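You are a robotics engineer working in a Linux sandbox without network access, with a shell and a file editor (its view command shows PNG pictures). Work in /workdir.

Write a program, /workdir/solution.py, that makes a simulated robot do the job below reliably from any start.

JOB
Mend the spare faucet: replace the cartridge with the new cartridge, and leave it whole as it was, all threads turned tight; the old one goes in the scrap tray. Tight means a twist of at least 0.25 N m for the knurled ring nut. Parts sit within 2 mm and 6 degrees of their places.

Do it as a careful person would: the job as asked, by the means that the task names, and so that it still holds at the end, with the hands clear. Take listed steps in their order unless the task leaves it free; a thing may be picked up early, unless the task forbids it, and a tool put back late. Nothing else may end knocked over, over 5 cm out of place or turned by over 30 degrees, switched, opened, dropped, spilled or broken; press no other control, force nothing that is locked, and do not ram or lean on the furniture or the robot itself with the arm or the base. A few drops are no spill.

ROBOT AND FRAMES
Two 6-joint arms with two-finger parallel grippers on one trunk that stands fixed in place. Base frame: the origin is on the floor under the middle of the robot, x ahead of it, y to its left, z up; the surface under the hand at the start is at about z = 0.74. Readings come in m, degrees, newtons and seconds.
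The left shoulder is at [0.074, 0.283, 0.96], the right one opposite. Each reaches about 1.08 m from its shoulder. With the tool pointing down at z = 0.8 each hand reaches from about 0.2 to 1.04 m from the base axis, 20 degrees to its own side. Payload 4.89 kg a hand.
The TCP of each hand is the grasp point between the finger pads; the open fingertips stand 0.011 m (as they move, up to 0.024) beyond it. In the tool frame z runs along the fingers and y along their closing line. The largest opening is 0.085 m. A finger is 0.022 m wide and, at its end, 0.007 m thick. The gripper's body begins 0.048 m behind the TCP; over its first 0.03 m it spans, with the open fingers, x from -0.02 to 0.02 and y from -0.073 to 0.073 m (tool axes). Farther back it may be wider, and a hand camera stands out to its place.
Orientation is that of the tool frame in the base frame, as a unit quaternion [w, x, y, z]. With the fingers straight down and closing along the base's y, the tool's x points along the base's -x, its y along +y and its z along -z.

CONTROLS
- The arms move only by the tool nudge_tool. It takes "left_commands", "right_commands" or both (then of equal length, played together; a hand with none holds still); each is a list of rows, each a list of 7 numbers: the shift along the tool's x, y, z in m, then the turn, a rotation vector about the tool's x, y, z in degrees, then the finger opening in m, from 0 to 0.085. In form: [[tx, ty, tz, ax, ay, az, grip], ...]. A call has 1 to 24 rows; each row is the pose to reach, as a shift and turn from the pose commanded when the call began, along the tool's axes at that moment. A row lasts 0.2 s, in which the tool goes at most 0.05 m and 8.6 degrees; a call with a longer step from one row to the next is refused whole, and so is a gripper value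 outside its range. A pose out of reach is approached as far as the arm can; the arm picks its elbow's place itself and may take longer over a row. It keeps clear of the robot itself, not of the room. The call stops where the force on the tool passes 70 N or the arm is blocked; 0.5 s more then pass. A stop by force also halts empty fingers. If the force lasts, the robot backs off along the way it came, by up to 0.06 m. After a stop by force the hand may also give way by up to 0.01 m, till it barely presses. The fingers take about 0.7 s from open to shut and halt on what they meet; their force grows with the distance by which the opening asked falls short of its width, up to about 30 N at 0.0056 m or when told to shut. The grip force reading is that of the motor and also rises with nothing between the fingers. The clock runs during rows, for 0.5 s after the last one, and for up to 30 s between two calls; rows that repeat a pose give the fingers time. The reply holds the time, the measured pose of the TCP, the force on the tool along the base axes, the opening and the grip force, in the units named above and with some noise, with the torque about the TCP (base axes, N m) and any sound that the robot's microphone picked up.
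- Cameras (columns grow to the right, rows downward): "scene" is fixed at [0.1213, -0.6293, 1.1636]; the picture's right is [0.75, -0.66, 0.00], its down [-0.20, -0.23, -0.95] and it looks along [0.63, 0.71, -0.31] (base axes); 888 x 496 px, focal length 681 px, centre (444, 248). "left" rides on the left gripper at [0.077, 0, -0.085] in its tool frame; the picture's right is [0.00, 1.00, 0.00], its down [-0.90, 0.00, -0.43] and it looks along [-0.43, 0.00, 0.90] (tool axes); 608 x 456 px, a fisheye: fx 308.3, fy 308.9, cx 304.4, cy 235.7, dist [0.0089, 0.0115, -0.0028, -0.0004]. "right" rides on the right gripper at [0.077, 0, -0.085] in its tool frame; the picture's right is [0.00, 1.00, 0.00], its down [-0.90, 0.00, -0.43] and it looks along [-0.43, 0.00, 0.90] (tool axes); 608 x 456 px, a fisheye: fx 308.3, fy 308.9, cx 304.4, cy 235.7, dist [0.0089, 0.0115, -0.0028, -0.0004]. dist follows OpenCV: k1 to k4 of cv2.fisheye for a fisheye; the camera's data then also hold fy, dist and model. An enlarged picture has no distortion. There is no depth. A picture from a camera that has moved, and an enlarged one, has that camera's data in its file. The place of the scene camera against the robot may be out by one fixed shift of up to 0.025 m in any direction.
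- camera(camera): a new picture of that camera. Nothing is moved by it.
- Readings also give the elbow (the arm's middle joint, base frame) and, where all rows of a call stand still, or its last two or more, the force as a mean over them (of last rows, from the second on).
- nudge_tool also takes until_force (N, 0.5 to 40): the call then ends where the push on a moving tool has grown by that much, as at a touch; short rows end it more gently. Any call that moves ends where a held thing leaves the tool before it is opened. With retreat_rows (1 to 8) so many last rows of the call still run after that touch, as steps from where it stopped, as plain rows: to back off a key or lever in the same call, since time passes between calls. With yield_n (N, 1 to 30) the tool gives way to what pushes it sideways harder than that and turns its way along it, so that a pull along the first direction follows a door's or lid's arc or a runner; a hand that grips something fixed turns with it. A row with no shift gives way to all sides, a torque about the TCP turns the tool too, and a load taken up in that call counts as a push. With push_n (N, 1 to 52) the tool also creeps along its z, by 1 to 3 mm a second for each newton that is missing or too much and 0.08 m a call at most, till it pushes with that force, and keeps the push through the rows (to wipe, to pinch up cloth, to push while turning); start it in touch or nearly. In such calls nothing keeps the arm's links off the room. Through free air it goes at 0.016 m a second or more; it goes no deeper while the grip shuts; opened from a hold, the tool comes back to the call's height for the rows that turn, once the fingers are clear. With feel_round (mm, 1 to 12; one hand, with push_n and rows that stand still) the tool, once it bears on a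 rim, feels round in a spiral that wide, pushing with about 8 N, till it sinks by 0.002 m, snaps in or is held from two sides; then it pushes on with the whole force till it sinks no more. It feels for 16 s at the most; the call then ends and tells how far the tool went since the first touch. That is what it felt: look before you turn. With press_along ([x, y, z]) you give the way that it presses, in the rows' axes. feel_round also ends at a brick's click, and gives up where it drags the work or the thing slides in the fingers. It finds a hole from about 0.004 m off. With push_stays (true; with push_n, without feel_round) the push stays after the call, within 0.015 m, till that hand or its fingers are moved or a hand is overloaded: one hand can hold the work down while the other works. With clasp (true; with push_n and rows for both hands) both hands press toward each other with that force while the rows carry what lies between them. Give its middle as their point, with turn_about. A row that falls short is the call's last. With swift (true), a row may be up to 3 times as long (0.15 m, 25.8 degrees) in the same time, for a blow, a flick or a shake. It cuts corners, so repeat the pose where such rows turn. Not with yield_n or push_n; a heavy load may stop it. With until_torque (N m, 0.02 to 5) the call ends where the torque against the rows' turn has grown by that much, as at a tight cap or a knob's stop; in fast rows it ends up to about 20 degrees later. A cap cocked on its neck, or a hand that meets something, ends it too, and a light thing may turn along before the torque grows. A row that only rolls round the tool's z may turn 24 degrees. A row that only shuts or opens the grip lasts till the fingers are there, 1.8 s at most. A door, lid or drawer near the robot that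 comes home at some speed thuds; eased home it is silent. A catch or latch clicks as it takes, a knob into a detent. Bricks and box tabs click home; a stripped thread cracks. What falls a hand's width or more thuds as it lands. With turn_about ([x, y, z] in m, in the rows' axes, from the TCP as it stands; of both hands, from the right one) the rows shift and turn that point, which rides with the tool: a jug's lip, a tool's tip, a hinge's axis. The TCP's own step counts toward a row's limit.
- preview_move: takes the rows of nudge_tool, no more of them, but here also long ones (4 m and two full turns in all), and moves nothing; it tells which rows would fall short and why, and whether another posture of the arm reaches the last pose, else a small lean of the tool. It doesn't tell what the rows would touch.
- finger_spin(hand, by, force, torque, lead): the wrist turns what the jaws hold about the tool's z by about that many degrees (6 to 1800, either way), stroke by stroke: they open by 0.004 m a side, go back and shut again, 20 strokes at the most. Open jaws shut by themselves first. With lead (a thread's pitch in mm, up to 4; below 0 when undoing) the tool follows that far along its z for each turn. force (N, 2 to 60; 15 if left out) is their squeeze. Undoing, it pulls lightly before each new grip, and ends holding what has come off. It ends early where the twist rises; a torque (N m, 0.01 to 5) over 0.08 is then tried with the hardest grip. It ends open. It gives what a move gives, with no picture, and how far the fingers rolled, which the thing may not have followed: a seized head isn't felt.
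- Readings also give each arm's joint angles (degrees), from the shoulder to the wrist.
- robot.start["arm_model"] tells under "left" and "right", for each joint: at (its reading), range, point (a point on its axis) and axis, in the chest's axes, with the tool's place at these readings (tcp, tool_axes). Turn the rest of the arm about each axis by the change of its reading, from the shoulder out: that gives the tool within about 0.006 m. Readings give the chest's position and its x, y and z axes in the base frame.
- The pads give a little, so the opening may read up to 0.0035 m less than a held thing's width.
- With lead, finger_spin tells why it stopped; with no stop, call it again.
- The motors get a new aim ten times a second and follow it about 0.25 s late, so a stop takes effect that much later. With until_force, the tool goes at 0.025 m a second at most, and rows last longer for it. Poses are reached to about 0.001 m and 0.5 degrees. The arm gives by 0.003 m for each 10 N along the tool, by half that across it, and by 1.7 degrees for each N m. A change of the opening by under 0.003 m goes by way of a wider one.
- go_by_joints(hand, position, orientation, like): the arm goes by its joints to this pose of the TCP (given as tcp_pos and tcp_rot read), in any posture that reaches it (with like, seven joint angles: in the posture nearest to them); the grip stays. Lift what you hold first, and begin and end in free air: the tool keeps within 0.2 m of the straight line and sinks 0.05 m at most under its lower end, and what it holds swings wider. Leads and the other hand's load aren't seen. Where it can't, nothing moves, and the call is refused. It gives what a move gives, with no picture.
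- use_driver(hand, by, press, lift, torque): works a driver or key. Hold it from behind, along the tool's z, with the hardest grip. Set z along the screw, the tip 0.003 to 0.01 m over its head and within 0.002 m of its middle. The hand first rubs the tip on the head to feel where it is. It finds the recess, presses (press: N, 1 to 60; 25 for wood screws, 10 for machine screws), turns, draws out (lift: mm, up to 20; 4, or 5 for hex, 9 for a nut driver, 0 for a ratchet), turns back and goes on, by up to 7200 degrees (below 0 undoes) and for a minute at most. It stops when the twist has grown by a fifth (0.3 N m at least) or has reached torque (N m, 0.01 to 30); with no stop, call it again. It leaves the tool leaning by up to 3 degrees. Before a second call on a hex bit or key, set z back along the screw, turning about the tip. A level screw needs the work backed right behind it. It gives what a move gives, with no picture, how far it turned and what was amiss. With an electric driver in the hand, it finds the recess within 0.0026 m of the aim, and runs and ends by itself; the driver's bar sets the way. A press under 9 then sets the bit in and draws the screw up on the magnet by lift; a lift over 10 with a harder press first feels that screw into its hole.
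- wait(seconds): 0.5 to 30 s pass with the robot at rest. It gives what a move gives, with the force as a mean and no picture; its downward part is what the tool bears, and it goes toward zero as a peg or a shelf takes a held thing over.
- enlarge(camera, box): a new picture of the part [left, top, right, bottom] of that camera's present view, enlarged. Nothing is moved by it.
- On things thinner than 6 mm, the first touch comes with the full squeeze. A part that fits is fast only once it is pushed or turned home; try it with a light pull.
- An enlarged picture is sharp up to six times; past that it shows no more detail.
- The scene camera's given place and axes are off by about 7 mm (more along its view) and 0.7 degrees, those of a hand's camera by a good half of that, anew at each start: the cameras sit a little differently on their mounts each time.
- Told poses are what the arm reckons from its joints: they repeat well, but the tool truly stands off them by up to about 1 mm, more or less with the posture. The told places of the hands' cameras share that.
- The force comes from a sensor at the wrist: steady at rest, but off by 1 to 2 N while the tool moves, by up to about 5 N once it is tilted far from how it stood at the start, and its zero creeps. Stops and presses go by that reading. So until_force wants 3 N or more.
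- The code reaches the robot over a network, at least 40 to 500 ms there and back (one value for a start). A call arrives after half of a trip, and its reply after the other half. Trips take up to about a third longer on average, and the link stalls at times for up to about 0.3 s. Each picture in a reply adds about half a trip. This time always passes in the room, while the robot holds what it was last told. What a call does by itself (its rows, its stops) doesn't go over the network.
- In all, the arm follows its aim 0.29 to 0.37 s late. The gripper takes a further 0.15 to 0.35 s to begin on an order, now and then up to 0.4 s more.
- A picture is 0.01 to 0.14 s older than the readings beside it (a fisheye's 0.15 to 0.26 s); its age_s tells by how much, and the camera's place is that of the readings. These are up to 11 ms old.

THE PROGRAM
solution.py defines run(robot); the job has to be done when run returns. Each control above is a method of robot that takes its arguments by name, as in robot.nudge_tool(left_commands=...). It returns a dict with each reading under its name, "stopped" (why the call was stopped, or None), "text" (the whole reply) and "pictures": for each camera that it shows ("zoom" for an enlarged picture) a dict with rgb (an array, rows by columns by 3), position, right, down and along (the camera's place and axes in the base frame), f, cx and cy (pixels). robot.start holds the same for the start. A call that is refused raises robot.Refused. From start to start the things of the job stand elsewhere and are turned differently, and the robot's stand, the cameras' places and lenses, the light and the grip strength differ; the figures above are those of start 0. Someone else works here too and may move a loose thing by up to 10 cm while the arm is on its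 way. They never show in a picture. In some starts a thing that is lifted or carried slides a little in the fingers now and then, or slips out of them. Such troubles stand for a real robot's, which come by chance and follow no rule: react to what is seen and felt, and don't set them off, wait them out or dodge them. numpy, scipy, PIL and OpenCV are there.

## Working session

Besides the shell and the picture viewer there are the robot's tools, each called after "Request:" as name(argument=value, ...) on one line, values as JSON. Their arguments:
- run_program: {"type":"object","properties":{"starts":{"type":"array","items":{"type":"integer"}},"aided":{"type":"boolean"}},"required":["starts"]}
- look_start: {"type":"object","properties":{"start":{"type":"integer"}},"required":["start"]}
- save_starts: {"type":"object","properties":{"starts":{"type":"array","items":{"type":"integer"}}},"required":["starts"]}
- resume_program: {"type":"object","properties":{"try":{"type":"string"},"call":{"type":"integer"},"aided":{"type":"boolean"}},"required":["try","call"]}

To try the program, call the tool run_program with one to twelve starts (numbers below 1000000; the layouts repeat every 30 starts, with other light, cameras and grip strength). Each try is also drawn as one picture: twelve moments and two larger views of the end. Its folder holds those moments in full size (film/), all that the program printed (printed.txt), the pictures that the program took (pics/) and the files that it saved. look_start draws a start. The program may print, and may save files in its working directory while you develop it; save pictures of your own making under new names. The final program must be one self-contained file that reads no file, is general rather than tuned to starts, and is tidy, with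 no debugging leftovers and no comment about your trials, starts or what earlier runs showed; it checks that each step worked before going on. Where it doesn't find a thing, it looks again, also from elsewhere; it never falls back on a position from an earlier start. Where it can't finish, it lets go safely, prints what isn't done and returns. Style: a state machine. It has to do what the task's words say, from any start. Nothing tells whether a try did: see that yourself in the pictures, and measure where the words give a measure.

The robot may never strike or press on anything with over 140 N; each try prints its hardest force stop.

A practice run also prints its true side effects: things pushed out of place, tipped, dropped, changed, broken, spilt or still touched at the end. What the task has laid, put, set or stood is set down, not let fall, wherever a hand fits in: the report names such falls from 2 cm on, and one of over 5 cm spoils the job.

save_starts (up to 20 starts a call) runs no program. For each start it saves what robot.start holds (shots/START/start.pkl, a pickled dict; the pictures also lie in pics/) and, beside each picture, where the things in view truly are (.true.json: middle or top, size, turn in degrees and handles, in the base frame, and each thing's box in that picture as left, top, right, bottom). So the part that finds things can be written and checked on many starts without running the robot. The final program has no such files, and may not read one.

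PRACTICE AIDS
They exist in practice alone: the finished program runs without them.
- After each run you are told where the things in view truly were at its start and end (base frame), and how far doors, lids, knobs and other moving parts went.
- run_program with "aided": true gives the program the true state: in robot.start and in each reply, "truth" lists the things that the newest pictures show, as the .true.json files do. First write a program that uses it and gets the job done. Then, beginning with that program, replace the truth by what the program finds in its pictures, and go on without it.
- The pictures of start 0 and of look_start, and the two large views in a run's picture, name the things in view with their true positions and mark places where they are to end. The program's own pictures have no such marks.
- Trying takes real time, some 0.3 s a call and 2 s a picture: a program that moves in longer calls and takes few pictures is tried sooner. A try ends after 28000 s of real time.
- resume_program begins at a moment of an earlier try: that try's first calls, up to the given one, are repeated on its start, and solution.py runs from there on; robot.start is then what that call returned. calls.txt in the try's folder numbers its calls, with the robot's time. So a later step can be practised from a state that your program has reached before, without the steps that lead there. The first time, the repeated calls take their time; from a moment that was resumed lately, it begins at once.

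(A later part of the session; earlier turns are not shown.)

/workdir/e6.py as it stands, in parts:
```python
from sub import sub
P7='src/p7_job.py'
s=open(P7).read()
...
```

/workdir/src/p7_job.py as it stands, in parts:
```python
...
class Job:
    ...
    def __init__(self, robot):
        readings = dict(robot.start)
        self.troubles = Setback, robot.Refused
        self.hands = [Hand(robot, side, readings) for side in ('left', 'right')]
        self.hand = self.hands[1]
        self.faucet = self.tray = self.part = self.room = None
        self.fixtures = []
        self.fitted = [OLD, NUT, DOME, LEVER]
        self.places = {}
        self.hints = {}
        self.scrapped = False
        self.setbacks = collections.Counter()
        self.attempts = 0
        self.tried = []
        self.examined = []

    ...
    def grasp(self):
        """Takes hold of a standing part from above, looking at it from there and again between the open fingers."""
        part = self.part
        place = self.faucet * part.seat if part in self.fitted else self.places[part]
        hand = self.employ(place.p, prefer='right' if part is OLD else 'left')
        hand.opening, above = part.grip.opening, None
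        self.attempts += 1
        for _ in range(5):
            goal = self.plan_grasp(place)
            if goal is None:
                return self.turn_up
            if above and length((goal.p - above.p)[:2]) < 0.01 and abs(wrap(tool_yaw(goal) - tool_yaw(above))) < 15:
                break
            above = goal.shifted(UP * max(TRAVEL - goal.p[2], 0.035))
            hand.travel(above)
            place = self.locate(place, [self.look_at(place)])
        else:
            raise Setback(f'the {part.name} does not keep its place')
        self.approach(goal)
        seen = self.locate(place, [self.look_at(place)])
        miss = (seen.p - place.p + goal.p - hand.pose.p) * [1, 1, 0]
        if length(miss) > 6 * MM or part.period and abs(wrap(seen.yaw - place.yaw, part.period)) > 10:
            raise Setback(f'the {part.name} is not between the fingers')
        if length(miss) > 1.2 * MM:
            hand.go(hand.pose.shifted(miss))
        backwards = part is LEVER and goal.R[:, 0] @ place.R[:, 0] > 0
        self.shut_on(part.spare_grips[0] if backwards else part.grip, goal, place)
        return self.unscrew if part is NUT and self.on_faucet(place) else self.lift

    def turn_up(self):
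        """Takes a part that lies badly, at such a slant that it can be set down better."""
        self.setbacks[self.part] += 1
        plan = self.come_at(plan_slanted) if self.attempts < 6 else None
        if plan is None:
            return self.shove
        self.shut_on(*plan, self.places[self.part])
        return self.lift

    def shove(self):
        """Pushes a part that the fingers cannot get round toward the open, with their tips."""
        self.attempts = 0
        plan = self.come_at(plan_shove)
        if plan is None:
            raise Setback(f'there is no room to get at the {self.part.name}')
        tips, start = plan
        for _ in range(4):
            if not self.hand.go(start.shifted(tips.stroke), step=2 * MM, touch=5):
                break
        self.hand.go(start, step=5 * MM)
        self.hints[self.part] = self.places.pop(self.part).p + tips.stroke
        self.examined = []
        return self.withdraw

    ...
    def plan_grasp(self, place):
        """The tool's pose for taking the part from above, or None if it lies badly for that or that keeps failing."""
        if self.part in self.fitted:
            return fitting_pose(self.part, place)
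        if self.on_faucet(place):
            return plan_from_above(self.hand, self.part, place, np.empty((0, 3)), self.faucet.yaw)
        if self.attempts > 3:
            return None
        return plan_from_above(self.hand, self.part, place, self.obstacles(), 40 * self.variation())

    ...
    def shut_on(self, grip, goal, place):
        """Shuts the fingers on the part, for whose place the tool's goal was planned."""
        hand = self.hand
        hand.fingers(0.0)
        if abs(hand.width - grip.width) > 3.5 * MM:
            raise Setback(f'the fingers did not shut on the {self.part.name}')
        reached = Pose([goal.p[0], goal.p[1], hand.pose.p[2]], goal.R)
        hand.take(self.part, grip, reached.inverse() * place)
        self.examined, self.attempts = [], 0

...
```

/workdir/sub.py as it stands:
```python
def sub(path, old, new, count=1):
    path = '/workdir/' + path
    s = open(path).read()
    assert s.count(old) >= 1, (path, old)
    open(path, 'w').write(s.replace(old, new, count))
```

```bash
cd /workdir && cat dev.py sh.sh
```

```text
# ======== DEV ONLY
import time as _t, traceback as _tb
_LOG = open('dev.txt', 'w'); _S = dict(n=0, job=None, truth={}, views=[])
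np.set_printoptions(precision=4, suppress=True, linewidth=200)
def _l(*a):
    j = _S['job']; print('%6.1f' % (j.hand.readings['time_s'] if j else 0), *a, file=_LOG, flush=True)
def _ps(p): return '(%.1f %.1f %.1f y%.1f t%.1f)' % (*(p.p * 1000), p.yaw, p.tilt) if isinstance(p, Pose) else str(p)
_TN = {'old cartridge': 'cartridge', 'new cartridge': 'new cartridge', 'ring nut': 'knurled ring nut', 'dome': 'faucet dome', 'lever': 'faucet lever'}
def _tr(part):
    t = _S['truth'].get(_TN[part.name] if part else 'spare faucet')
    return '' if not t else 'T[%s y%s t%s z%s]' % (t['centre'], t['yaw'] + 90, t['tilt'], t['foot_top_z'][0])
def _ov(view, shape, pose, tag):
    im = view.rgb.copy(); P, _, _ = view.edges(shape, pose, 1.5 * MM)
    for u in view.project(pose.carry(P)): cv2.circle(im, tuple(int(c) for c in np.round(u * 16)), 10, (0, 255, 0), -1, cv2.LINE_AA, 4)
    _S['views'].append((getattr(view, 'no', -1), tag, cv2.imencode('.jpg', im)[1]))
def _wrap(owner, name, after):
    f = getattr(owner, name) if owner else globals()[name]
    def g(*a, **k):
        t = _t.process_time(); r = f(*a, **k); after(r, _t.process_time() - t, *a, **k); return r
    g.__name__ = name
    setattr(owner, name, g) if owner else globals().__setitem__(name, g)
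_note = Hand.note
def _n(self, reply):
    for t in reply.get('truth', []):
        if 'centre' in t: _S['truth'][t['name']] = t
    h = [l for l in reply['text'].splitlines() if 'heard' in l]
    if h: _l('   ', h)
    return _note(self, reply)
Hand.note = _n
def _hs(h): return '%s p%s yaw %.1f lean %.0f w %.1f F%s Tz %.2f' % (h.side[0], (h.pose.p * 1000).round(1), tool_yaw(h.pose), length(tool_lean(h.pose)), h.width * 1000, h.read('contact_force'), h.twist)
_wrap(Hand, 'play', lambda r, dt, h, rows, **o: _l('    play', len(rows), o or '', 'STOP' if r else '', _hs(h)))
_PICS = []
def _lk(v, dt, h, pts=None, screens=()):
    v.no = len(_PICS); pic = dict(v.data); pic['rgb'] = cv2.imencode('.png', pic['rgb'])[1]; j = _S['job']
    _PICS.append(dict(tag=_S.get('state'), side=h.side, pose=(h.pose.p, h.pose.R), width=h.width, truth=dict(_S['truth']), pic=pic, mount=h.mount and (h.mount.p, h.mount.R),
                      part=j.part and j.part.name, held=h.load and (h.grasp.p, h.grasp.R), fitted=[p.name for p in j.fitted], faucet=j.faucet and (j.faucet.p, j.faucet.R)))
    _l('  look', v.no, h.side, 'wide' if pts is None else 'zoom')
_wrap(Hand, 'look', _lk)
_wrap(None, 'fit_faucet', lambda r, dt, v, sh, *a, **k: (_l('  faucet %.2f' % r[0], _ps(r[1]), _tr(None), '%.1fs' % dt), _ov(v, sh, r[1], 'faucet %.2f' % r[0])))
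def _mid(p, pose): return 'mid%s' % (pose.carry((p.shape.hull.max(0) + p.shape.hull.min(0)) / 2) * 1000).round(1)
_wrap(None, 'fit_part', lambda r, dt, v, p, *a, **k: (_l('  part', p.name, '%.2f' % r[0], _ps(r[1]), _mid(p, r[1]), _tr(p), '%.1fs' % dt), _ov(v[0], p.shape, r[1], p.name + ' %.2f' % r[0])))
_wrap(None, 'identify', lambda r, dt, v, p, *a, **k: _l('  IDENT', p.name, '%.2f' % r[0], _ps(r[1]), _mid(p, r[1]), _tr(p), '%.1fs' % dt))
_wrap(None, 'fit_rests', lambda r, dt, v, p, *a, **k: len(v) == 1 and (_l('  glance', p.name, '%.2f' % best(r)[0], _ps(best(r)[1]), _tr(p), '%.1fs' % dt), _ov(v[0], p.shape, best(r)[1], 'glance %.2f' % best(r)[0])))
_wrap(None, 'plan_slanted', lambda r, dt, hs, p, place, *a: _l('  PLAN', *([None] if not r else (r[0].side, r[1].point * 1000, r[1].width, 'p', r[2].p.round(3), 'yaw %.0f' % tool_yaw(r[2]), 'lean', tool_lean(r[2]).round(), 'j7 %.0f' % r[0].wrist(r[2]), 'pad', (r[2].local(place.carry(r[1].point)) * 1000).round(),
      'stance %.0f' % p.stances[stance_costs(p, r[1], r[2].inverse() * place).argmin()].tilt)), '%.1fs' % dt))
_wrap(None, 'plan_shove', lambda r, dt, hs, p, place, *a: _l('  SHOVE', *([None] if not r else (r[0].side, r[1].stroke * 1000, 'p', r[2].p.round(3), 'yaw %.0f' % tool_yaw(r[2]), 'lean', tool_lean(r[2]).round(), 'j7 %.0f' % r[0].wrist(r[2]))), '%.1fs' % dt))
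_wrap(None, 'plan_place', lambda r, dt, h, *a: _l('  spot', _ps(r), r and tool_lean(r * h.grasp.inverse()).round(), r and 'j7 %.0f' % h.wrist(r * h.grasp.inverse()), '%.1fs' % dt))
_wrap(Hand, 'travel', lambda r, dt, h, g, o=None: o is not None and _l('  carry', _S.get('vias'), '%.1fs' % dt))
_wrap(None, 'way_out', lambda r, dt, *a: _S.get('state') == 'lift' and _l('  WAY', r is not None and (r * 1000).round(), '%.1fs' % dt))
_wrap(Hand, 'rehearse', lambda r, dt, h, *g: _l('  rehearse', r, h.side, g[-2].p.round(2), tool_lean(g[-2]).round()))
_go = Hand.go
def _g(self, *goals, **k):
    _S['vias'] = [self.pose.p.round(2)] + [g.p.round(2) for g in goals]; return _go(self, *goals, **k)
Hand.go = _g
_wrap(None, 'fit_fixture', lambda r, dt, *a: _l('  fixture', _ps(r), '%.1fs' % dt))
_wrap(None, 'fit_tray', lambda r, dt, v: _l('  tray', _ps(r), _S['truth'].get('scrap tray', {}).get('centre')))
_wrap(None, 'warmth', lambda r, dt, *a: _l('  warmth', len(r), len(r) and np.percentile(r, [25, 50, 75]).round(2)))
_wrap(Job, 'see_load', lambda r, dt, j, v: (_l('  load', _ps(j.hand.grasp), 'world', _ps(j.hand.pose * j.hand.grasp), 'match %.2f' % match([v], j.part.shape, j.hand.pose * j.hand.grasp), _tr(j.part), '%.1fs' % dt), _ov(v, j.part.shape, j.hand.pose * j.hand.grasp, 'load')))
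_wrap(Job, 'seen_on_faucet', lambda r, dt, j, p: _l('  on faucet', p.name, r and _ps((j.faucet * p.seat).inverse() * r), _tr(p)))
_wrap(Job, 'calibrate', lambda r, dt, j: _l('  mount', (j.hand.mount.p * 1000).round(1), turn_vector(j.hand.mount.R).round(2), _ps(j.faucet)))
_wrap(Job, 'recover', lambda r, dt, j, tr: _l('TROUBLE', repr(tr), _tr(j.part)))
def _state(name):
    f = getattr(Job, name)
    def g(self):
        _S['state'] = name; _l('STATE', name, self.part and self.part.name); return f(self)
    g.__name__ = name; setattr(Job, name, g)
for _x in 'withdraw look_round choose search grasp turn_up shove unscrew lift park scrap fit tighten check inspect finish'.split():
    if hasattr(Job, _x): _state(_x)
def run(robot):
    import pickle
    job = _S['job'] = Job(robot)
    try:
        if 'prepare' in globals(): prepare(job, robot)
        job.run()
    except Exception:
        _l(_tb.format_exc()); print(_tb.format_exc()[-900:])
    finally:
        print('t', job.hand.readings['time_s'], 'cpu %.0f' % _t.process_time())
        pickle.dump(_PICS, open('log.pkl', 'wb')); pickle.dump(_S['views'], open('ov.pkl', 'wb'))
#!/bin/sh
# sh.sh RUN [from] [to]  : compact log
awk -v a=${2:-0} -v b=${3:-1e9} '$1+0>=a && $1+0<=b' /workdir/runs/$1/dev.txt | grep -v "play\|look \|warmth\|STATE choose\|STATE withdraw" | cut -c1-${W:-190}
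```

```bash
cd /workdir && python3 - <<'E'
from sub import sub
f='src/p7_job.py'
sub(f,"        self.attempts = 0\n        self.tried","        self.attempts = collections.Counter()\n        self.tried")
sub(f,"        self.attempts += 1\n","        self.attempts[part] += 1\n")
sub(f,"if self.attempts < 6 else None","if self.attempts[self.part] < 6 else None")
sub(f,'''with their tips."""
        self.attempts = 0
''','''with their tips."""
        self.attempts[self.part] = 0
''')
sub(f,"if self.attempts > 3:","if self.attempts[self.part] > 3:")
sub(f,"self.examined, self.attempts = [], 0","self.examined, self.attempts[self.part] = [], 0")
E
grep -n attempts src/*.py
cat > cfg.py <<'E'
SALT = 7; RATE = 0.005; MOST = 3
WEIGHT = {'fit': 0.7, 'finish': 0}
E
./build.sh dev.py x_rand.py cfg.py; cat src/p6_plan.py
```

```text
src/p7_job.py:40:        self.attempts = collections.Counter()
src/p7_job.py:124:        self.attempts[part] += 1
src/p7_job.py:150:        plan = self.come_at(plan_slanted) if self.attempts[self.part] < 6 else None
src/p7_job.py:158:        self.attempts[self.part] = 0
src/p7_job.py:619:        if self.attempts[self.part] > 3:
src/p7_job.py:663:        self.examined, self.attempts[self.part] = [], 0
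2072 solution.py


# ---------------------------------------------------------------- planning grasps
# Costs are on one scale, on which a degree of needless turning counts about one.

PAD = 15 * MM
PAD_SPOTS = grid(np.arange(-8, 9, 4), [0], [12, 16, 20]) * MM
RISES = grid([0], [0], np.arange(0.01, 0.12, 0.01))


class Shove:
    """In place of a grip: the fingers all but shut, to push a part along a stroke."""
    width = opening = 2 * MM

    def __init__(self, stroke):
        self.stroke = stroke


def cheapest(options, surcharge, works=lambda option: True):
    """The option that works at the least total among (cost, option) pairs; the surcharge is worked out as needed."""
    least, chosen = math.inf, None
    for cost, option in sorted(options, key=lambda pair: pair[0]):
        if cost >= least:
            break
        total = cost + surcharge(option)
        if total < least and works(option):
            least, chosen = total, option
    return chosen


def crowding(gap):
    return math.inf if gap < 2.5 * MM else 2e4 * max(0, 0.012 - gap)


def fitting_pose(part, place, spin=0):
    """The tool's pose for holding the part from straight above it."""
    return place * Pose(part.grip.point + UP * PAD, about_z(spin) @ DOWN)


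def surroundings(part, place, obstacles):
    """The near obstacles that rise above the part's foot, and a function for its gap to them when it is shifted."""
    load = ConvexHull(place.carry(part.shape.hull))
    faces = np.unique(load.equations.round(4), axis=0)
    close = obstacles[(obstacles[:, 2] > load.min_bound[2] + MM) & (np.linalg.norm(obstacles - place.p, axis=1) < 0.25)]

    def outside(step):
        return ((close - step) @ faces[:, :3].T + faces[:, 3]).max(1).min(initial=1.0)

    slack = max(0, 1.5 * MM - outside(0))
    return close, lambda step: outside(step) + slack


def steps_of(shift):
    return np.linspace(0, shift, 2 + int(length(shift) / 0.008))[1:]


def way_out(part, place, grip, tool, obstacles):
    """The least shift that takes a held part and the hand from under the obstacles so that they can rise, or None."""
    close, part_gap = surroundings(part, place, obstacles)

    def gap(step):
        return min(part_gap(step), clearance(tool.shifted(step), grip.width, close))

    def surcharge(shift):
        way = [*steps_of(shift), *(shift + rise for rise in RISES)]
        gaps = np.array(list(itertools.takewhile(lambda width: width > 0.5 * MM, map(gap, way))))
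        return 1e4 * np.maximum(0, 0.008 - gaps).sum() if len(gaps) == len(way) else math.inf

    shifts = [about_z(side) @ [way * MM, 0, 4 * MM] for way in range(10, 71, 15) for side in range(0, 360, 20)]
    return cheapest([(1000 * length(shift), shift) for shift in [UP * 4 * MM, *shifts]], surcharge)


def plan_from_above(hand, part, place, obstacles, yaw):
    """A tool pose on a standing part, clear of the obstacles and turned from that yaw as little as may be, or None."""
    spins = np.arange(0, 360, 180) if part.period else np.arange(0, 360, 15) + yaw - place.yaw
    tools = [fitting_pose(part, place, spin) for spin in spins if place.tilt < 35]
    options = [(abs(wrap(tool_yaw(tool) - yaw)) + 400 * abs(tool.R[2, 1])
                + 200 * (part is LEVER and tool.R[:, 0] @ place.R[:, 0] > 0), tool)
               for tool in tools if abs(hand.wrist(tool)) < WRIST + 6]
    return cheapest(options, lambda tool: crowding(clearance(tool, part.grip.opening, obstacles)),
                    lambda tool: way_out(part, place, part.grip, tool, obstacles) is not None)


def stance_costs(part, grip, grasp):
    """How poor each of the part's stances is for setting it down when it is held so."""
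    tool, ups = grasp.inverse(), part.stance_ups
    gap = (tool.carry(hand_corners(grip)) @ ups.T).min(0) + part.stance_heights - TABLE
    part_tilt, tool_tilt = np.degrees(np.arccos(np.clip([ups[:, 2], -ups @ tool.R[:, 2]], -1, 1)))
    return (1.5 * part_tilt + (tool_tilt / 10) ** 2 + 30 * np.maximum(0, tool_tilt - 65)
            + 4e4 * np.maximum(0, 2 * MM - gap))


def closing_lines(grip, place):
    """The nearly level directions in which the fingers can shut on that grip."""
    axis = place.R[:, 2]
    if grip.line is None:
        lines = [turn(axis * angle) @ about_z(bearing(axis))[:, 1] for angle in range(0, 360, 15)]
    else:
        lines = [place.R @ grip.line * side for side in (-1, 1)]
    return [line for line in lines if abs(line[2]) < 0.5]


def slanted_grasps(part, place):
    """(cost, (grip, tool pose)) for all ways to hold a lying part that keep the hand off what it lies on."""
    floor = min(place.carry(part.shape.hull)[:, 2].min(), TABLE + 0.012) + 1.5 * MM
    for grip in part.spare_grips:
        for line, pitch in itertools.product(closing_lines(grip, place), range(-65, 66, 5)):
            level = about_z(bearing(line) - 90)
            axes = aligning(level[:, 1], line) @ level @ DOWN @ turn([0, pitch, 0])
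            for pad in PAD_SPOTS:
                tool = Pose(place.carry(grip.point) - axes @ pad, axes)
                if tool.carry(hand_corners(grip))[:, 2].min() > floor:
                    strain = (pitch / 10) ** 2 + 40 * abs(line[2]) + 2.5 * length(pad - UP * PAD) / MM
                    yield strain + stance_costs(part, grip, tool.inverse() * place).min(), (grip, tool)


def fits_round(part, place, grip, tool):
    """Whether the hand touches the part only with its pads."""
    return clearance(tool, grip.width + 3 * MM, place.carry(part.shape.hull)) > 0


def access(hand, grip, tool, obstacles, margin=0.0):
    """The cost of bringing the open hand down and along its fingers to that pose, or back from it."""
    near = tool * Pose(-UP * APPROACH)
    if not all(hand.manages(pose, obstacles) for pose in (tool, near, raised(near, HIGH))):
        return math.inf
    close = obstacles[np.linalg.norm(obstacles - tool.p, axis=1) < 0.3]
    way = [tool, *(near.shifted(UP * rise) for rise in (0.02, 0.045, 0.07, 0.1))]
    return crowding(min(clearance(pose, grip.opening, close) for pose in way) - margin)


def plan_slanted(hands, part, place, obstacles, whim):
    """The (hand, grip, tool pose) that lets a badly lying part be set down best, or None; whim(hand, tool) adds cost."""
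    def works(plan):
        return way_out(part, place, *plan[1:], obstacles) is not None and (len(hands) > 1 or plan[0].attains(plan[2]))

    options = [(cost + whim(hand, tool), (hand, grip, tool))
               for cost, (grip, tool) in slanted_grasps(part, place) for hand in hands]
    return cheapest(options, lambda plan: access(*plan, obstacles) if fits_round(part, place, *plan[1:]) else math.inf,
                    works)


def behind(hull, way):
    """(cost, tool pose) for the ways to set the fingertips low behind a part that is to be pushed that way."""
    for yaw, pitch, rise in itertools.product(range(0, 360, 30), range(-40, 61, 20), (4 * MM, 16 * MM)):
        axes = about_z(yaw) @ DOWN @ turn([0, pitch, 0])
        height = hull[:, 2].min() + rise - (hand_corners(Shove) @ axes[2]).min()
        middle = Pose([*(hull.mean(0) - 0.02 * axes[:, 2])[:2], height], axes)
        tools = [Pose(middle.p - way * back, axes) for back in np.arange(0.012, 0.07, 0.003)]
        first = bisect.bisect(tools, False, key=lambda tool: clearance(tool, Shove.opening, hull) > 4 * MM)
        if 0 < first < len(tools):
            yield (pitch / 10) ** 2 + 1000 * rise, tools[first]


def shoves(part, place, obstacles):
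    """(cost, (shove, tool pose)) for the ways to push a part toward the open without rolling it needlessly."""
    hull = place.carry(part.shape.hull)
    close, part_gap = surroundings(part, place, obstacles)
    around, axle = cKDTree(close * [1, 1, 0]), place.R[:, 2] * (45 < place.tilt < 135 and not part.period)
    for way in (about_z(side)[:, 0] for side in range(0, 360, 15)):
        steps = list(itertools.takewhile(lambda step: part_gap(step) > -4 * MM, np.outer(np.arange(9) * 0.01, way)))
        costs = [1e4 * np.maximum(0, 0.06 - around.query((hull + step) * [1, 1, 0])[0]).mean()
                 + 500 * (length(step) + step[0]) + 60 * length(np.cross(axle, way)) for step in steps]
        for strain, tool in behind(hull, way) if len(steps) > 3 else []:
            for cost, step in zip(costs, steps):
                strain += crowding(clearance(Pose(tool.p + step, tool.R), Shove.opening, close)) / 3
                if strain == math.inf:
                    break
                if length(step) > 0.025:
                    yield cost + strain, (Shove(step), tool)


def plan_shove(hands, part, place, obstacles, whim):
    """The (hand, shove, tool pose) that best frees a part which the fingers cannot get round, or None."""
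    options = [(cost + whim(hand, tool), (hand, shove, tool))
               for cost, (shove, tool) in shoves(part, place, obstacles) for hand in hands]
    return cheapest(options, lambda plan: access(*plan, obstacles),
                    lambda plan: len(hands) > 1 or plan[0].attains(plan[2]))


def sequels(part, stance):
    """A few unlike (grip, tool pose) among the best for turning the part further up from that stance."""
    found, limit = [], math.inf
    for cost, (grip, tool) in sorted(slanted_grasps(part, stance), key=lambda pair: pair[0]):
        if cost < limit and all(np.trace(tool.R.T @ other.R) < 1.5 for _, other in found):
            if fits_round(part, stance, grip, tool):
                found.append((grip, tool))
                limit = min(limit, cost + 20)
    return found


def plan_place(hand, stance, view, wish, obstacles):
    """A pose in that stance for the hand's load: on bare table near the wished place, with room to take it again."""
    part, to_tool, lying = hand.load, hand.grasp.inverse(), stance.tilt > 80
    view.field()
    relief = cv2.dilate(view.relief, np.ones((3, 3)))
    hull = stance.carry(part.shape.hull)[::3] * [1, 1, 0]
    patch = grid(*[np.arange(-0.15, 0.15, 0.004)] * 2)
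    patch = patch[cKDTree(hull).query(patch)[0] < 0.035] + UP * TABLE
    around, room = cKDTree(obstacles * [1, 1, 0]), 0.04 if stance.tilt < 5 else 0.06
    following = sequels(part, stance) if lying else []

    def retakes(spot):
        return (spot * pose for grip, pose in following if access(hand, grip, spot * pose, obstacles) == 0)

    def works(spot):
        return hand.attains(spot * stance * to_tool) and (not lying or any(map(hand.attains, retakes(spot))))

    def surcharge(spot):
        tool, uv = spot * stance * to_tool, view.project(spot.carry(patch))
        if not (view.shows(uv).all() and hand.manages(tool, obstacles) and (not lying or any(retakes(spot)))):
            return math.inf
        return (1500 * max(0, np.percentile(sample(relief, uv), 98) - 0.05)
                + 5e3 * max(0, room - around.query(spot.carry(hull))[0].min())
                + access(hand, hand.grip, tool, obstacles, margin=0.008)
                + 1000 * max(0, view.screened(spot.carry(patch[::8])).mean() - 0.1))

    options = []
    for yaw in range(-180, 180, 10):
        tool = Pose(wish * [1, 1, 0], about_z(yaw)) * stance * to_tool
        cost = 0.4 * abs(hand.wrist(tool)) + 100 * abs(tool.R[0, 2]) + abs(yaw) * (part is LEVER and stance.tilt < 5)
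        options += [(cost + 300 * length((spot - wish)[:2]) + 600 * max(0, 0.44 - spot[0]), Pose(spot, about_z(yaw)))
                    for spot in grid(np.arange(0.36, 0.66, 0.02), np.arange(-0.28, 0.29, 0.02))]
    spot = cheapest(options, surcharge, works)
    return spot and spot * stance
```

Request:
run_program(starts=[139,150,151,152,153,154,155,156], aided=true)

```text
start 139: the program ran to its end; ended at 602 s after 352 calls; force stops 0; side effects: none; picture: runs/035_start139/film.png
truly, at the start (base frame, m): spare faucet middle [0.676, 0.042, 0.796], turned -150.0 degrees; new cartridge middle [0.726, 0.421, 0.779], turned -47.0 degrees; faucet dome middle [0.697, 0.006, 0.857], turned -150.0 degrees; faucet lever middle [0.681, 0.034, 0.889], turned -150.0 degrees; cartridge middle [0.697, 0.006, 0.859], turned -150.0 degrees; scrap tray top [0.663, -0.214, 0.744], turned -112.0 degrees; scrap tray middle [0.663, -0.214, 0.75], turned -112.0 degrees; parts tray middle [0.757, 0.416, 0.746], turned -100.0 degrees
truly, at the end (base frame, m): spare faucet middle [0.676, 0.042, 0.796], turned -150.0 degrees; new cartridge middle [0.698, 0.006, 0.859], turned -151.0 degrees; knurled ring nut middle [0.697, 0.005, 0.855], turned 56.0 degrees; faucet dome middle [0.697, 0.005, 0.857], turned 180.0 degrees; faucet lever middle [0.681, 0.034, 0.889], turned -149.0 degrees; cartridge middle [0.661, -0.214, 0.779], turned -90.0 degrees; scrap tray top [0.663, -0.214, 0.744], turned -112.0 degrees; parts tray middle [0.757, 0.416, 0.746], turned -100.0 degrees; scrap tray middle [0.663, -0.214, 0.75], turned -112.0 degrees; dish soap bar middle [0.655, -0.7, 0.748], turned -87.0 degrees
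The faucet is mended.
t 602.3 cpu 79

start 150: the program ran to its end; ended at 830 s after 495 calls; force stops 0; side effects: none; picture: runs/035_start150/film.png
truly, at the start (base frame, m): spare faucet middle [0.723, 0.088, 0.796], turned -62.0 degrees; new cartridge middle [0.67, 0.293, 0.779], turned -26.0 degrees; faucet dome middle [0.761, 0.108, 0.857], turned -62.0 degrees; faucet lever middle [0.731, 0.093, 0.889], turned -62.0 degrees; cartridge middle [0.761, 0.108, 0.859], turned -62.0 degrees; scrap tray top [0.728, -0.297, 0.744], turned -87.0 degrees
truly, at the end (base frame, m): spare faucet middle [0.724, 0.088, 0.796], turned -62.0 degrees; new cartridge middle [0.761, 0.108, 0.859], turned 117.0 degrees; knurled ring nut middle [0.761, 0.108, 0.855], turned 146.0 degrees; faucet dome middle [0.761, 0.108, 0.857], turned -84.0 degrees; faucet lever middle [0.732, 0.093, 0.889], turned -63.0 degrees; cartridge middle [0.727, -0.297, 0.779], turned -90.0 degrees; scrap tray top [0.728, -0.297, 0.744], turned -87.0 degrees; parts tray middle [0.684, 0.366, 0.746], turned -95.0 degrees; scrap tray middle [0.728, -0.297, 0.75], turned -87.0 degrees; dish soap bar middle [0.655, -0.7, 0.748], turned -87.0 degrees
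inject new cartridge fit [0.701 0.231 0.94 ]
fit: the new cartridge slipped out of the fingers
grasp: the ring nut is not where it was
inject ring nut lift [0.442 0.028 0.805]
lift: the ring nut slipped out of the fingers
inject ring nut lift [0.443 0.027 0.827]
lift: the ring nut slipped out of the fingers
The faucet is mended.
t 829.5 cpu 149

start 151: the program ran to its end; ended at 643 s after 369 calls; force stops 0; side effects: none; picture: runs/035_start151/film.png
truly, at the start (base frame, m): spare faucet middle [0.712, 0.016, 0.796], turned -100.0 degrees; new cartridge middle [0.792, 0.4, 0.779], turned 143.0 degrees; faucet dome middle [0.754, 0.008, 0.857], turned -100.0 degrees; faucet lever middle [0.721, 0.014, 0.889], turned -100.0 degrees; scrap tray top [0.865, -0.271, 0.744], turned -68.0 degrees
truly, at the end (base frame, m): spare faucet middle [0.712, 0.016, 0.796], turned -101.0 degrees; new cartridge middle [0.753, 0.008, 0.859], turned 80.0 degrees; knurled ring nut middle [0.754, 0.008, 0.855], turned 106.0 degrees; faucet dome middle [0.754, 0.008, 0.857], turned -130.0 degrees; faucet lever middle [0.721, 0.014, 0.889], turned -100.0 degrees; cartridge middle [0.864, -0.272, 0.779], turned -90.0 degrees; scrap tray top [0.865, -0.271, 0.744], turned -68.0 degrees; dish soap bar middle [0.705, -0.65, 0.748], turned -87.0 degrees
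inject ring nut fit [0.753 0.007 0.882]
The faucet is mended.
t 643.4 cpu 69

start 152: the program ran to its end; ended at 1033 s after 518 calls; force stops 0; side effects: none; picture: runs/035_start152/film.png
truly, at the start (base frame, m): spare faucet middle [0.555, 0.028, 0.796], turned -94.0 degrees; new cartridge middle [0.693, 0.107, 0.775], turned 102.0 degrees; faucet dome middle [0.598, 0.025, 0.857], turned -94.0 degrees; faucet lever middle [0.565, 0.027, 0.889], turned -94.0 degrees; scrap tray top [0.655, -0.282, 0.744], turned -83.0 degrees; parts tray middle [0.632, 0.349, 0.746], turned -82.0 degrees; scrap tray middle [0.655, -0.282, 0.75], turned -83.0 degrees
truly, at the end (base frame, m): spare faucet middle [0.555, 0.028, 0.796], turned -94.0 degrees; new cartridge middle [0.598, 0.025, 0.859], turned 85.0 degrees; knurled ring nut middle [0.598, 0.025, 0.855], turned -151.0 degrees; faucet dome middle [0.598, 0.025, 0.857], turned -111.0 degrees; faucet lever middle [0.565, 0.028, 0.889], turned -94.0 degrees; cartridge middle [0.654, -0.283, 0.779], turned -90.0 degrees; scrap tray top [0.655, -0.282, 0.744], turned -83.0 degrees; parts tray middle [0.632, 0.349, 0.746], turned -82.0 degrees; scrap tray middle [0.655, -0.282, 0.75], turned -83.0 degrees
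inject ring nut park [0.485 0.014 0.941]
park: the ring nut slipped out of the fingers
inject old cartridge scrap [ 0.653 -0.283  0.827]
scrap: the old cartridge did not come to stand
inject old cartridge scrap [ 0.652 -0.283  0.898]
scrap: the old cartridge slipped out of the fingers
The faucet is mended.
t 1032.6 cpu 143

start 153: the program ran to its end; ended at 1408 s after 1471 calls; force stops 0; side effects: none; picture: runs/035_start153/film.png
truly, at the start (base frame, m): spare faucet middle [0.645, 0.056, 0.796], turned -137.0 degrees; new cartridge middle [0.554, 0.304, 0.779], turned 70.0 degrees; faucet dome middle [0.674, 0.025, 0.857], turned -137.0 degrees; faucet lever middle [0.652, 0.049, 0.889], turned -137.0 degrees; scrap tray top [0.668, -0.225, 0.744], turned -121.0 degrees; parts tray middle [0.634, 0.41, 0.746], turned -91.0 degrees; scrap tray middle [0.668, -0.225, 0.75], turned -121.0 degrees
truly, at the end (base frame, m): spare faucet middle [0.645, 0.056, 0.796], turned -137.0 degrees; knurled ring nut middle [0.674, 0.025, 0.855], turned 16.0 degrees; faucet dome middle [0.674, 0.025, 0.857], turned -168.0 degrees; faucet lever middle [0.652, 0.049, 0.889], turned -137.0 degrees; cartridge middle [0.668, -0.223, 0.779], turned -90.0 degrees; scrap tray top [0.668, -0.225, 0.744], turned -121.0 degrees; parts tray middle [0.634, 0.41, 0.746], turned -91.0 degrees; scrap tray middle [0.668, -0.225, 0.75], turned -121.0 degrees; dish soap bar middle [0.605, -0.7, 0.748], turned -87.0 degrees
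inject dome park [0.46  0.04  0.777]
inject ring nut park [0.524 0.014 0.939]
park: the ring nut slipped out of the fingers
inject new cartridge fit [0.629 0.132 0.94 ]
fit: the new cartridge slipped out of the fingers
shove: there is no room to get at the new cartridge
grasp: the lever is not where it was
The faucet is mended.
t 1407.5 cpu 292

start 154: the program ran to its end; ended at 743 s after 425 calls; force stops 0; side effects: none; picture: runs/035_start154/film.png
truly, at the start (base frame, m): spare faucet middle [0.65, -0.022, 0.796], turned -71.0 degrees; new cartridge middle [0.725, 0.145, 0.775], turned 158.0 degrees; faucet dome middle [0.69, -0.008, 0.857], turned -71.0 degrees; faucet lever middle [0.659, -0.019, 0.889], turned -71.0 degrees; cartridge middle [0.69, -0.008, 0.859], turned -71.0 degrees; scrap tray top [0.818, -0.328, 0.744], turned -106.0 degrees; scrap tray middle [0.818, -0.328, 0.75], turned -106.0 degrees; parts tray middle [0.736, 0.376, 0.746], turned -86.0 degrees
truly, at the end (base frame, m): spare faucet middle [0.65, -0.022, 0.796], turned -71.0 degrees; new cartridge middle [0.691, -0.009, 0.859], turned 109.0 degrees; faucet dome middle [0.691, -0.008, 0.857], turned -101.0 degrees; faucet lever middle [0.659, -0.019, 0.889], turned -72.0 degrees; cartridge middle [0.818, -0.327, 0.779], turned -90.0 degrees; scrap tray top [0.818, -0.328, 0.744], turned -106.0 degrees; parts tray middle [0.736, 0.376, 0.746], turned -86.0 degrees
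inject old cartridge scrap [ 0.818 -0.327  0.824]
scrap: the old cartridge did not come to stand
inject lever lift [0.512 0.079 0.828]
lift: the lever slipped out of the fingers
The faucet is mended.
t 743.0 cpu 99

start 155: the program ran to its end; ended at 687 s after 363 calls; force stops 0; side effects: none; picture: runs/035_start155/film.png
truly, at the start (base frame, m): spare faucet middle [0.607, 0.097, 0.796], turned -83.0 degrees; new cartridge middle [0.774, 0.38, 0.779], turned 12.0 degrees; faucet dome middle [0.649, 0.102, 0.857], turned -83.0 degrees; faucet lever middle [0.616, 0.099, 0.889], turned -83.0 degrees; cartridge middle [0.649, 0.102, 0.859], turned -83.0 degrees; scrap tray top [0.84, -0.277, 0.744], turned -92.0 degrees; parts tray middle [0.704, 0.471, 0.746], turned -77.0 degrees
truly, at the end (base frame, m): spare faucet middle [0.607, 0.097, 0.796], turned -83.0 degrees; new cartridge middle [0.649, 0.102, 0.859], turned 97.0 degrees; knurled ring nut middle [0.649, 0.102, 0.855], turned 118.0 degrees; faucet dome middle [0.649, 0.102, 0.857], turned -113.0 degrees; faucet lever middle [0.617, 0.099, 0.889], turned -84.0 degrees; cartridge middle [0.838, -0.276, 0.779], turned -91.0 degrees; scrap tray top [0.84, -0.277, 0.744], turned -92.0 degrees; parts tray middle [0.704, 0.471, 0.746], turned -77.0 degrees; dish soap bar middle [0.655, -0.65, 0.748], turned -87.0 degrees
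inject new cartridge fit [0.735 0.295 0.94 ]
fit: the new cartridge slipped out of the fingers
inject dome fit [0.649 0.102 0.869]
The faucet is mended.
t 686.8 cpu 95

start 156: the program ran to its end; ended at 885 s after 435 calls; force stops 0; side effects: none; picture: runs/035_start156/film.png
truly, at the start (base frame, m): spare faucet middle [0.759, -0.029, 0.796], turned -107.0 degrees; new cartridge middle [0.637, 0.267, 0.779], turned -140.0 degrees; faucet dome middle [0.799, -0.042, 0.857], turned -107.0 degrees; faucet lever middle [0.768, -0.032, 0.889], turned -107.0 degrees; cartridge middle [0.799, -0.042, 0.859], turned -107.0 degrees; scrap tray top [0.778, -0.298, 0.744], turned -112.0 degrees; scrap tray middle [0.778, -0.298, 0.75], turned -112.0 degrees
truly, at the end (base frame, m): spare faucet middle [0.759, -0.029, 0.796], turned -107.0 degrees; new cartridge middle [0.8, -0.041, 0.859], turned -107.0 degrees; knurled ring nut middle [0.799, -0.042, 0.855], turned 140.0 degrees; faucet dome middle [0.799, -0.042, 0.857], turned -175.0 degrees; faucet lever middle [0.768, -0.032, 0.889], turned -107.0 degrees; cartridge middle [0.776, -0.3, 0.779], turned -90.0 degrees; scrap tray top [0.778, -0.299, 0.744], turned -112.0 degrees; parts tray middle [0.76, 0.363, 0.746], turned -95.0 degrees
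inject dome park [ 0.52  -0.04   0.775]
inject ring nut lift [0.658 0.121 0.79 ]
lift: the ring nut slipped out of the fingers
grasp: the ring nut is not where it was
inject dome lift [ 0.519 -0.04   0.808]
lift: the dome slipped out of the fingers
The faucet is mended.
t 884.6 cpu 106
```

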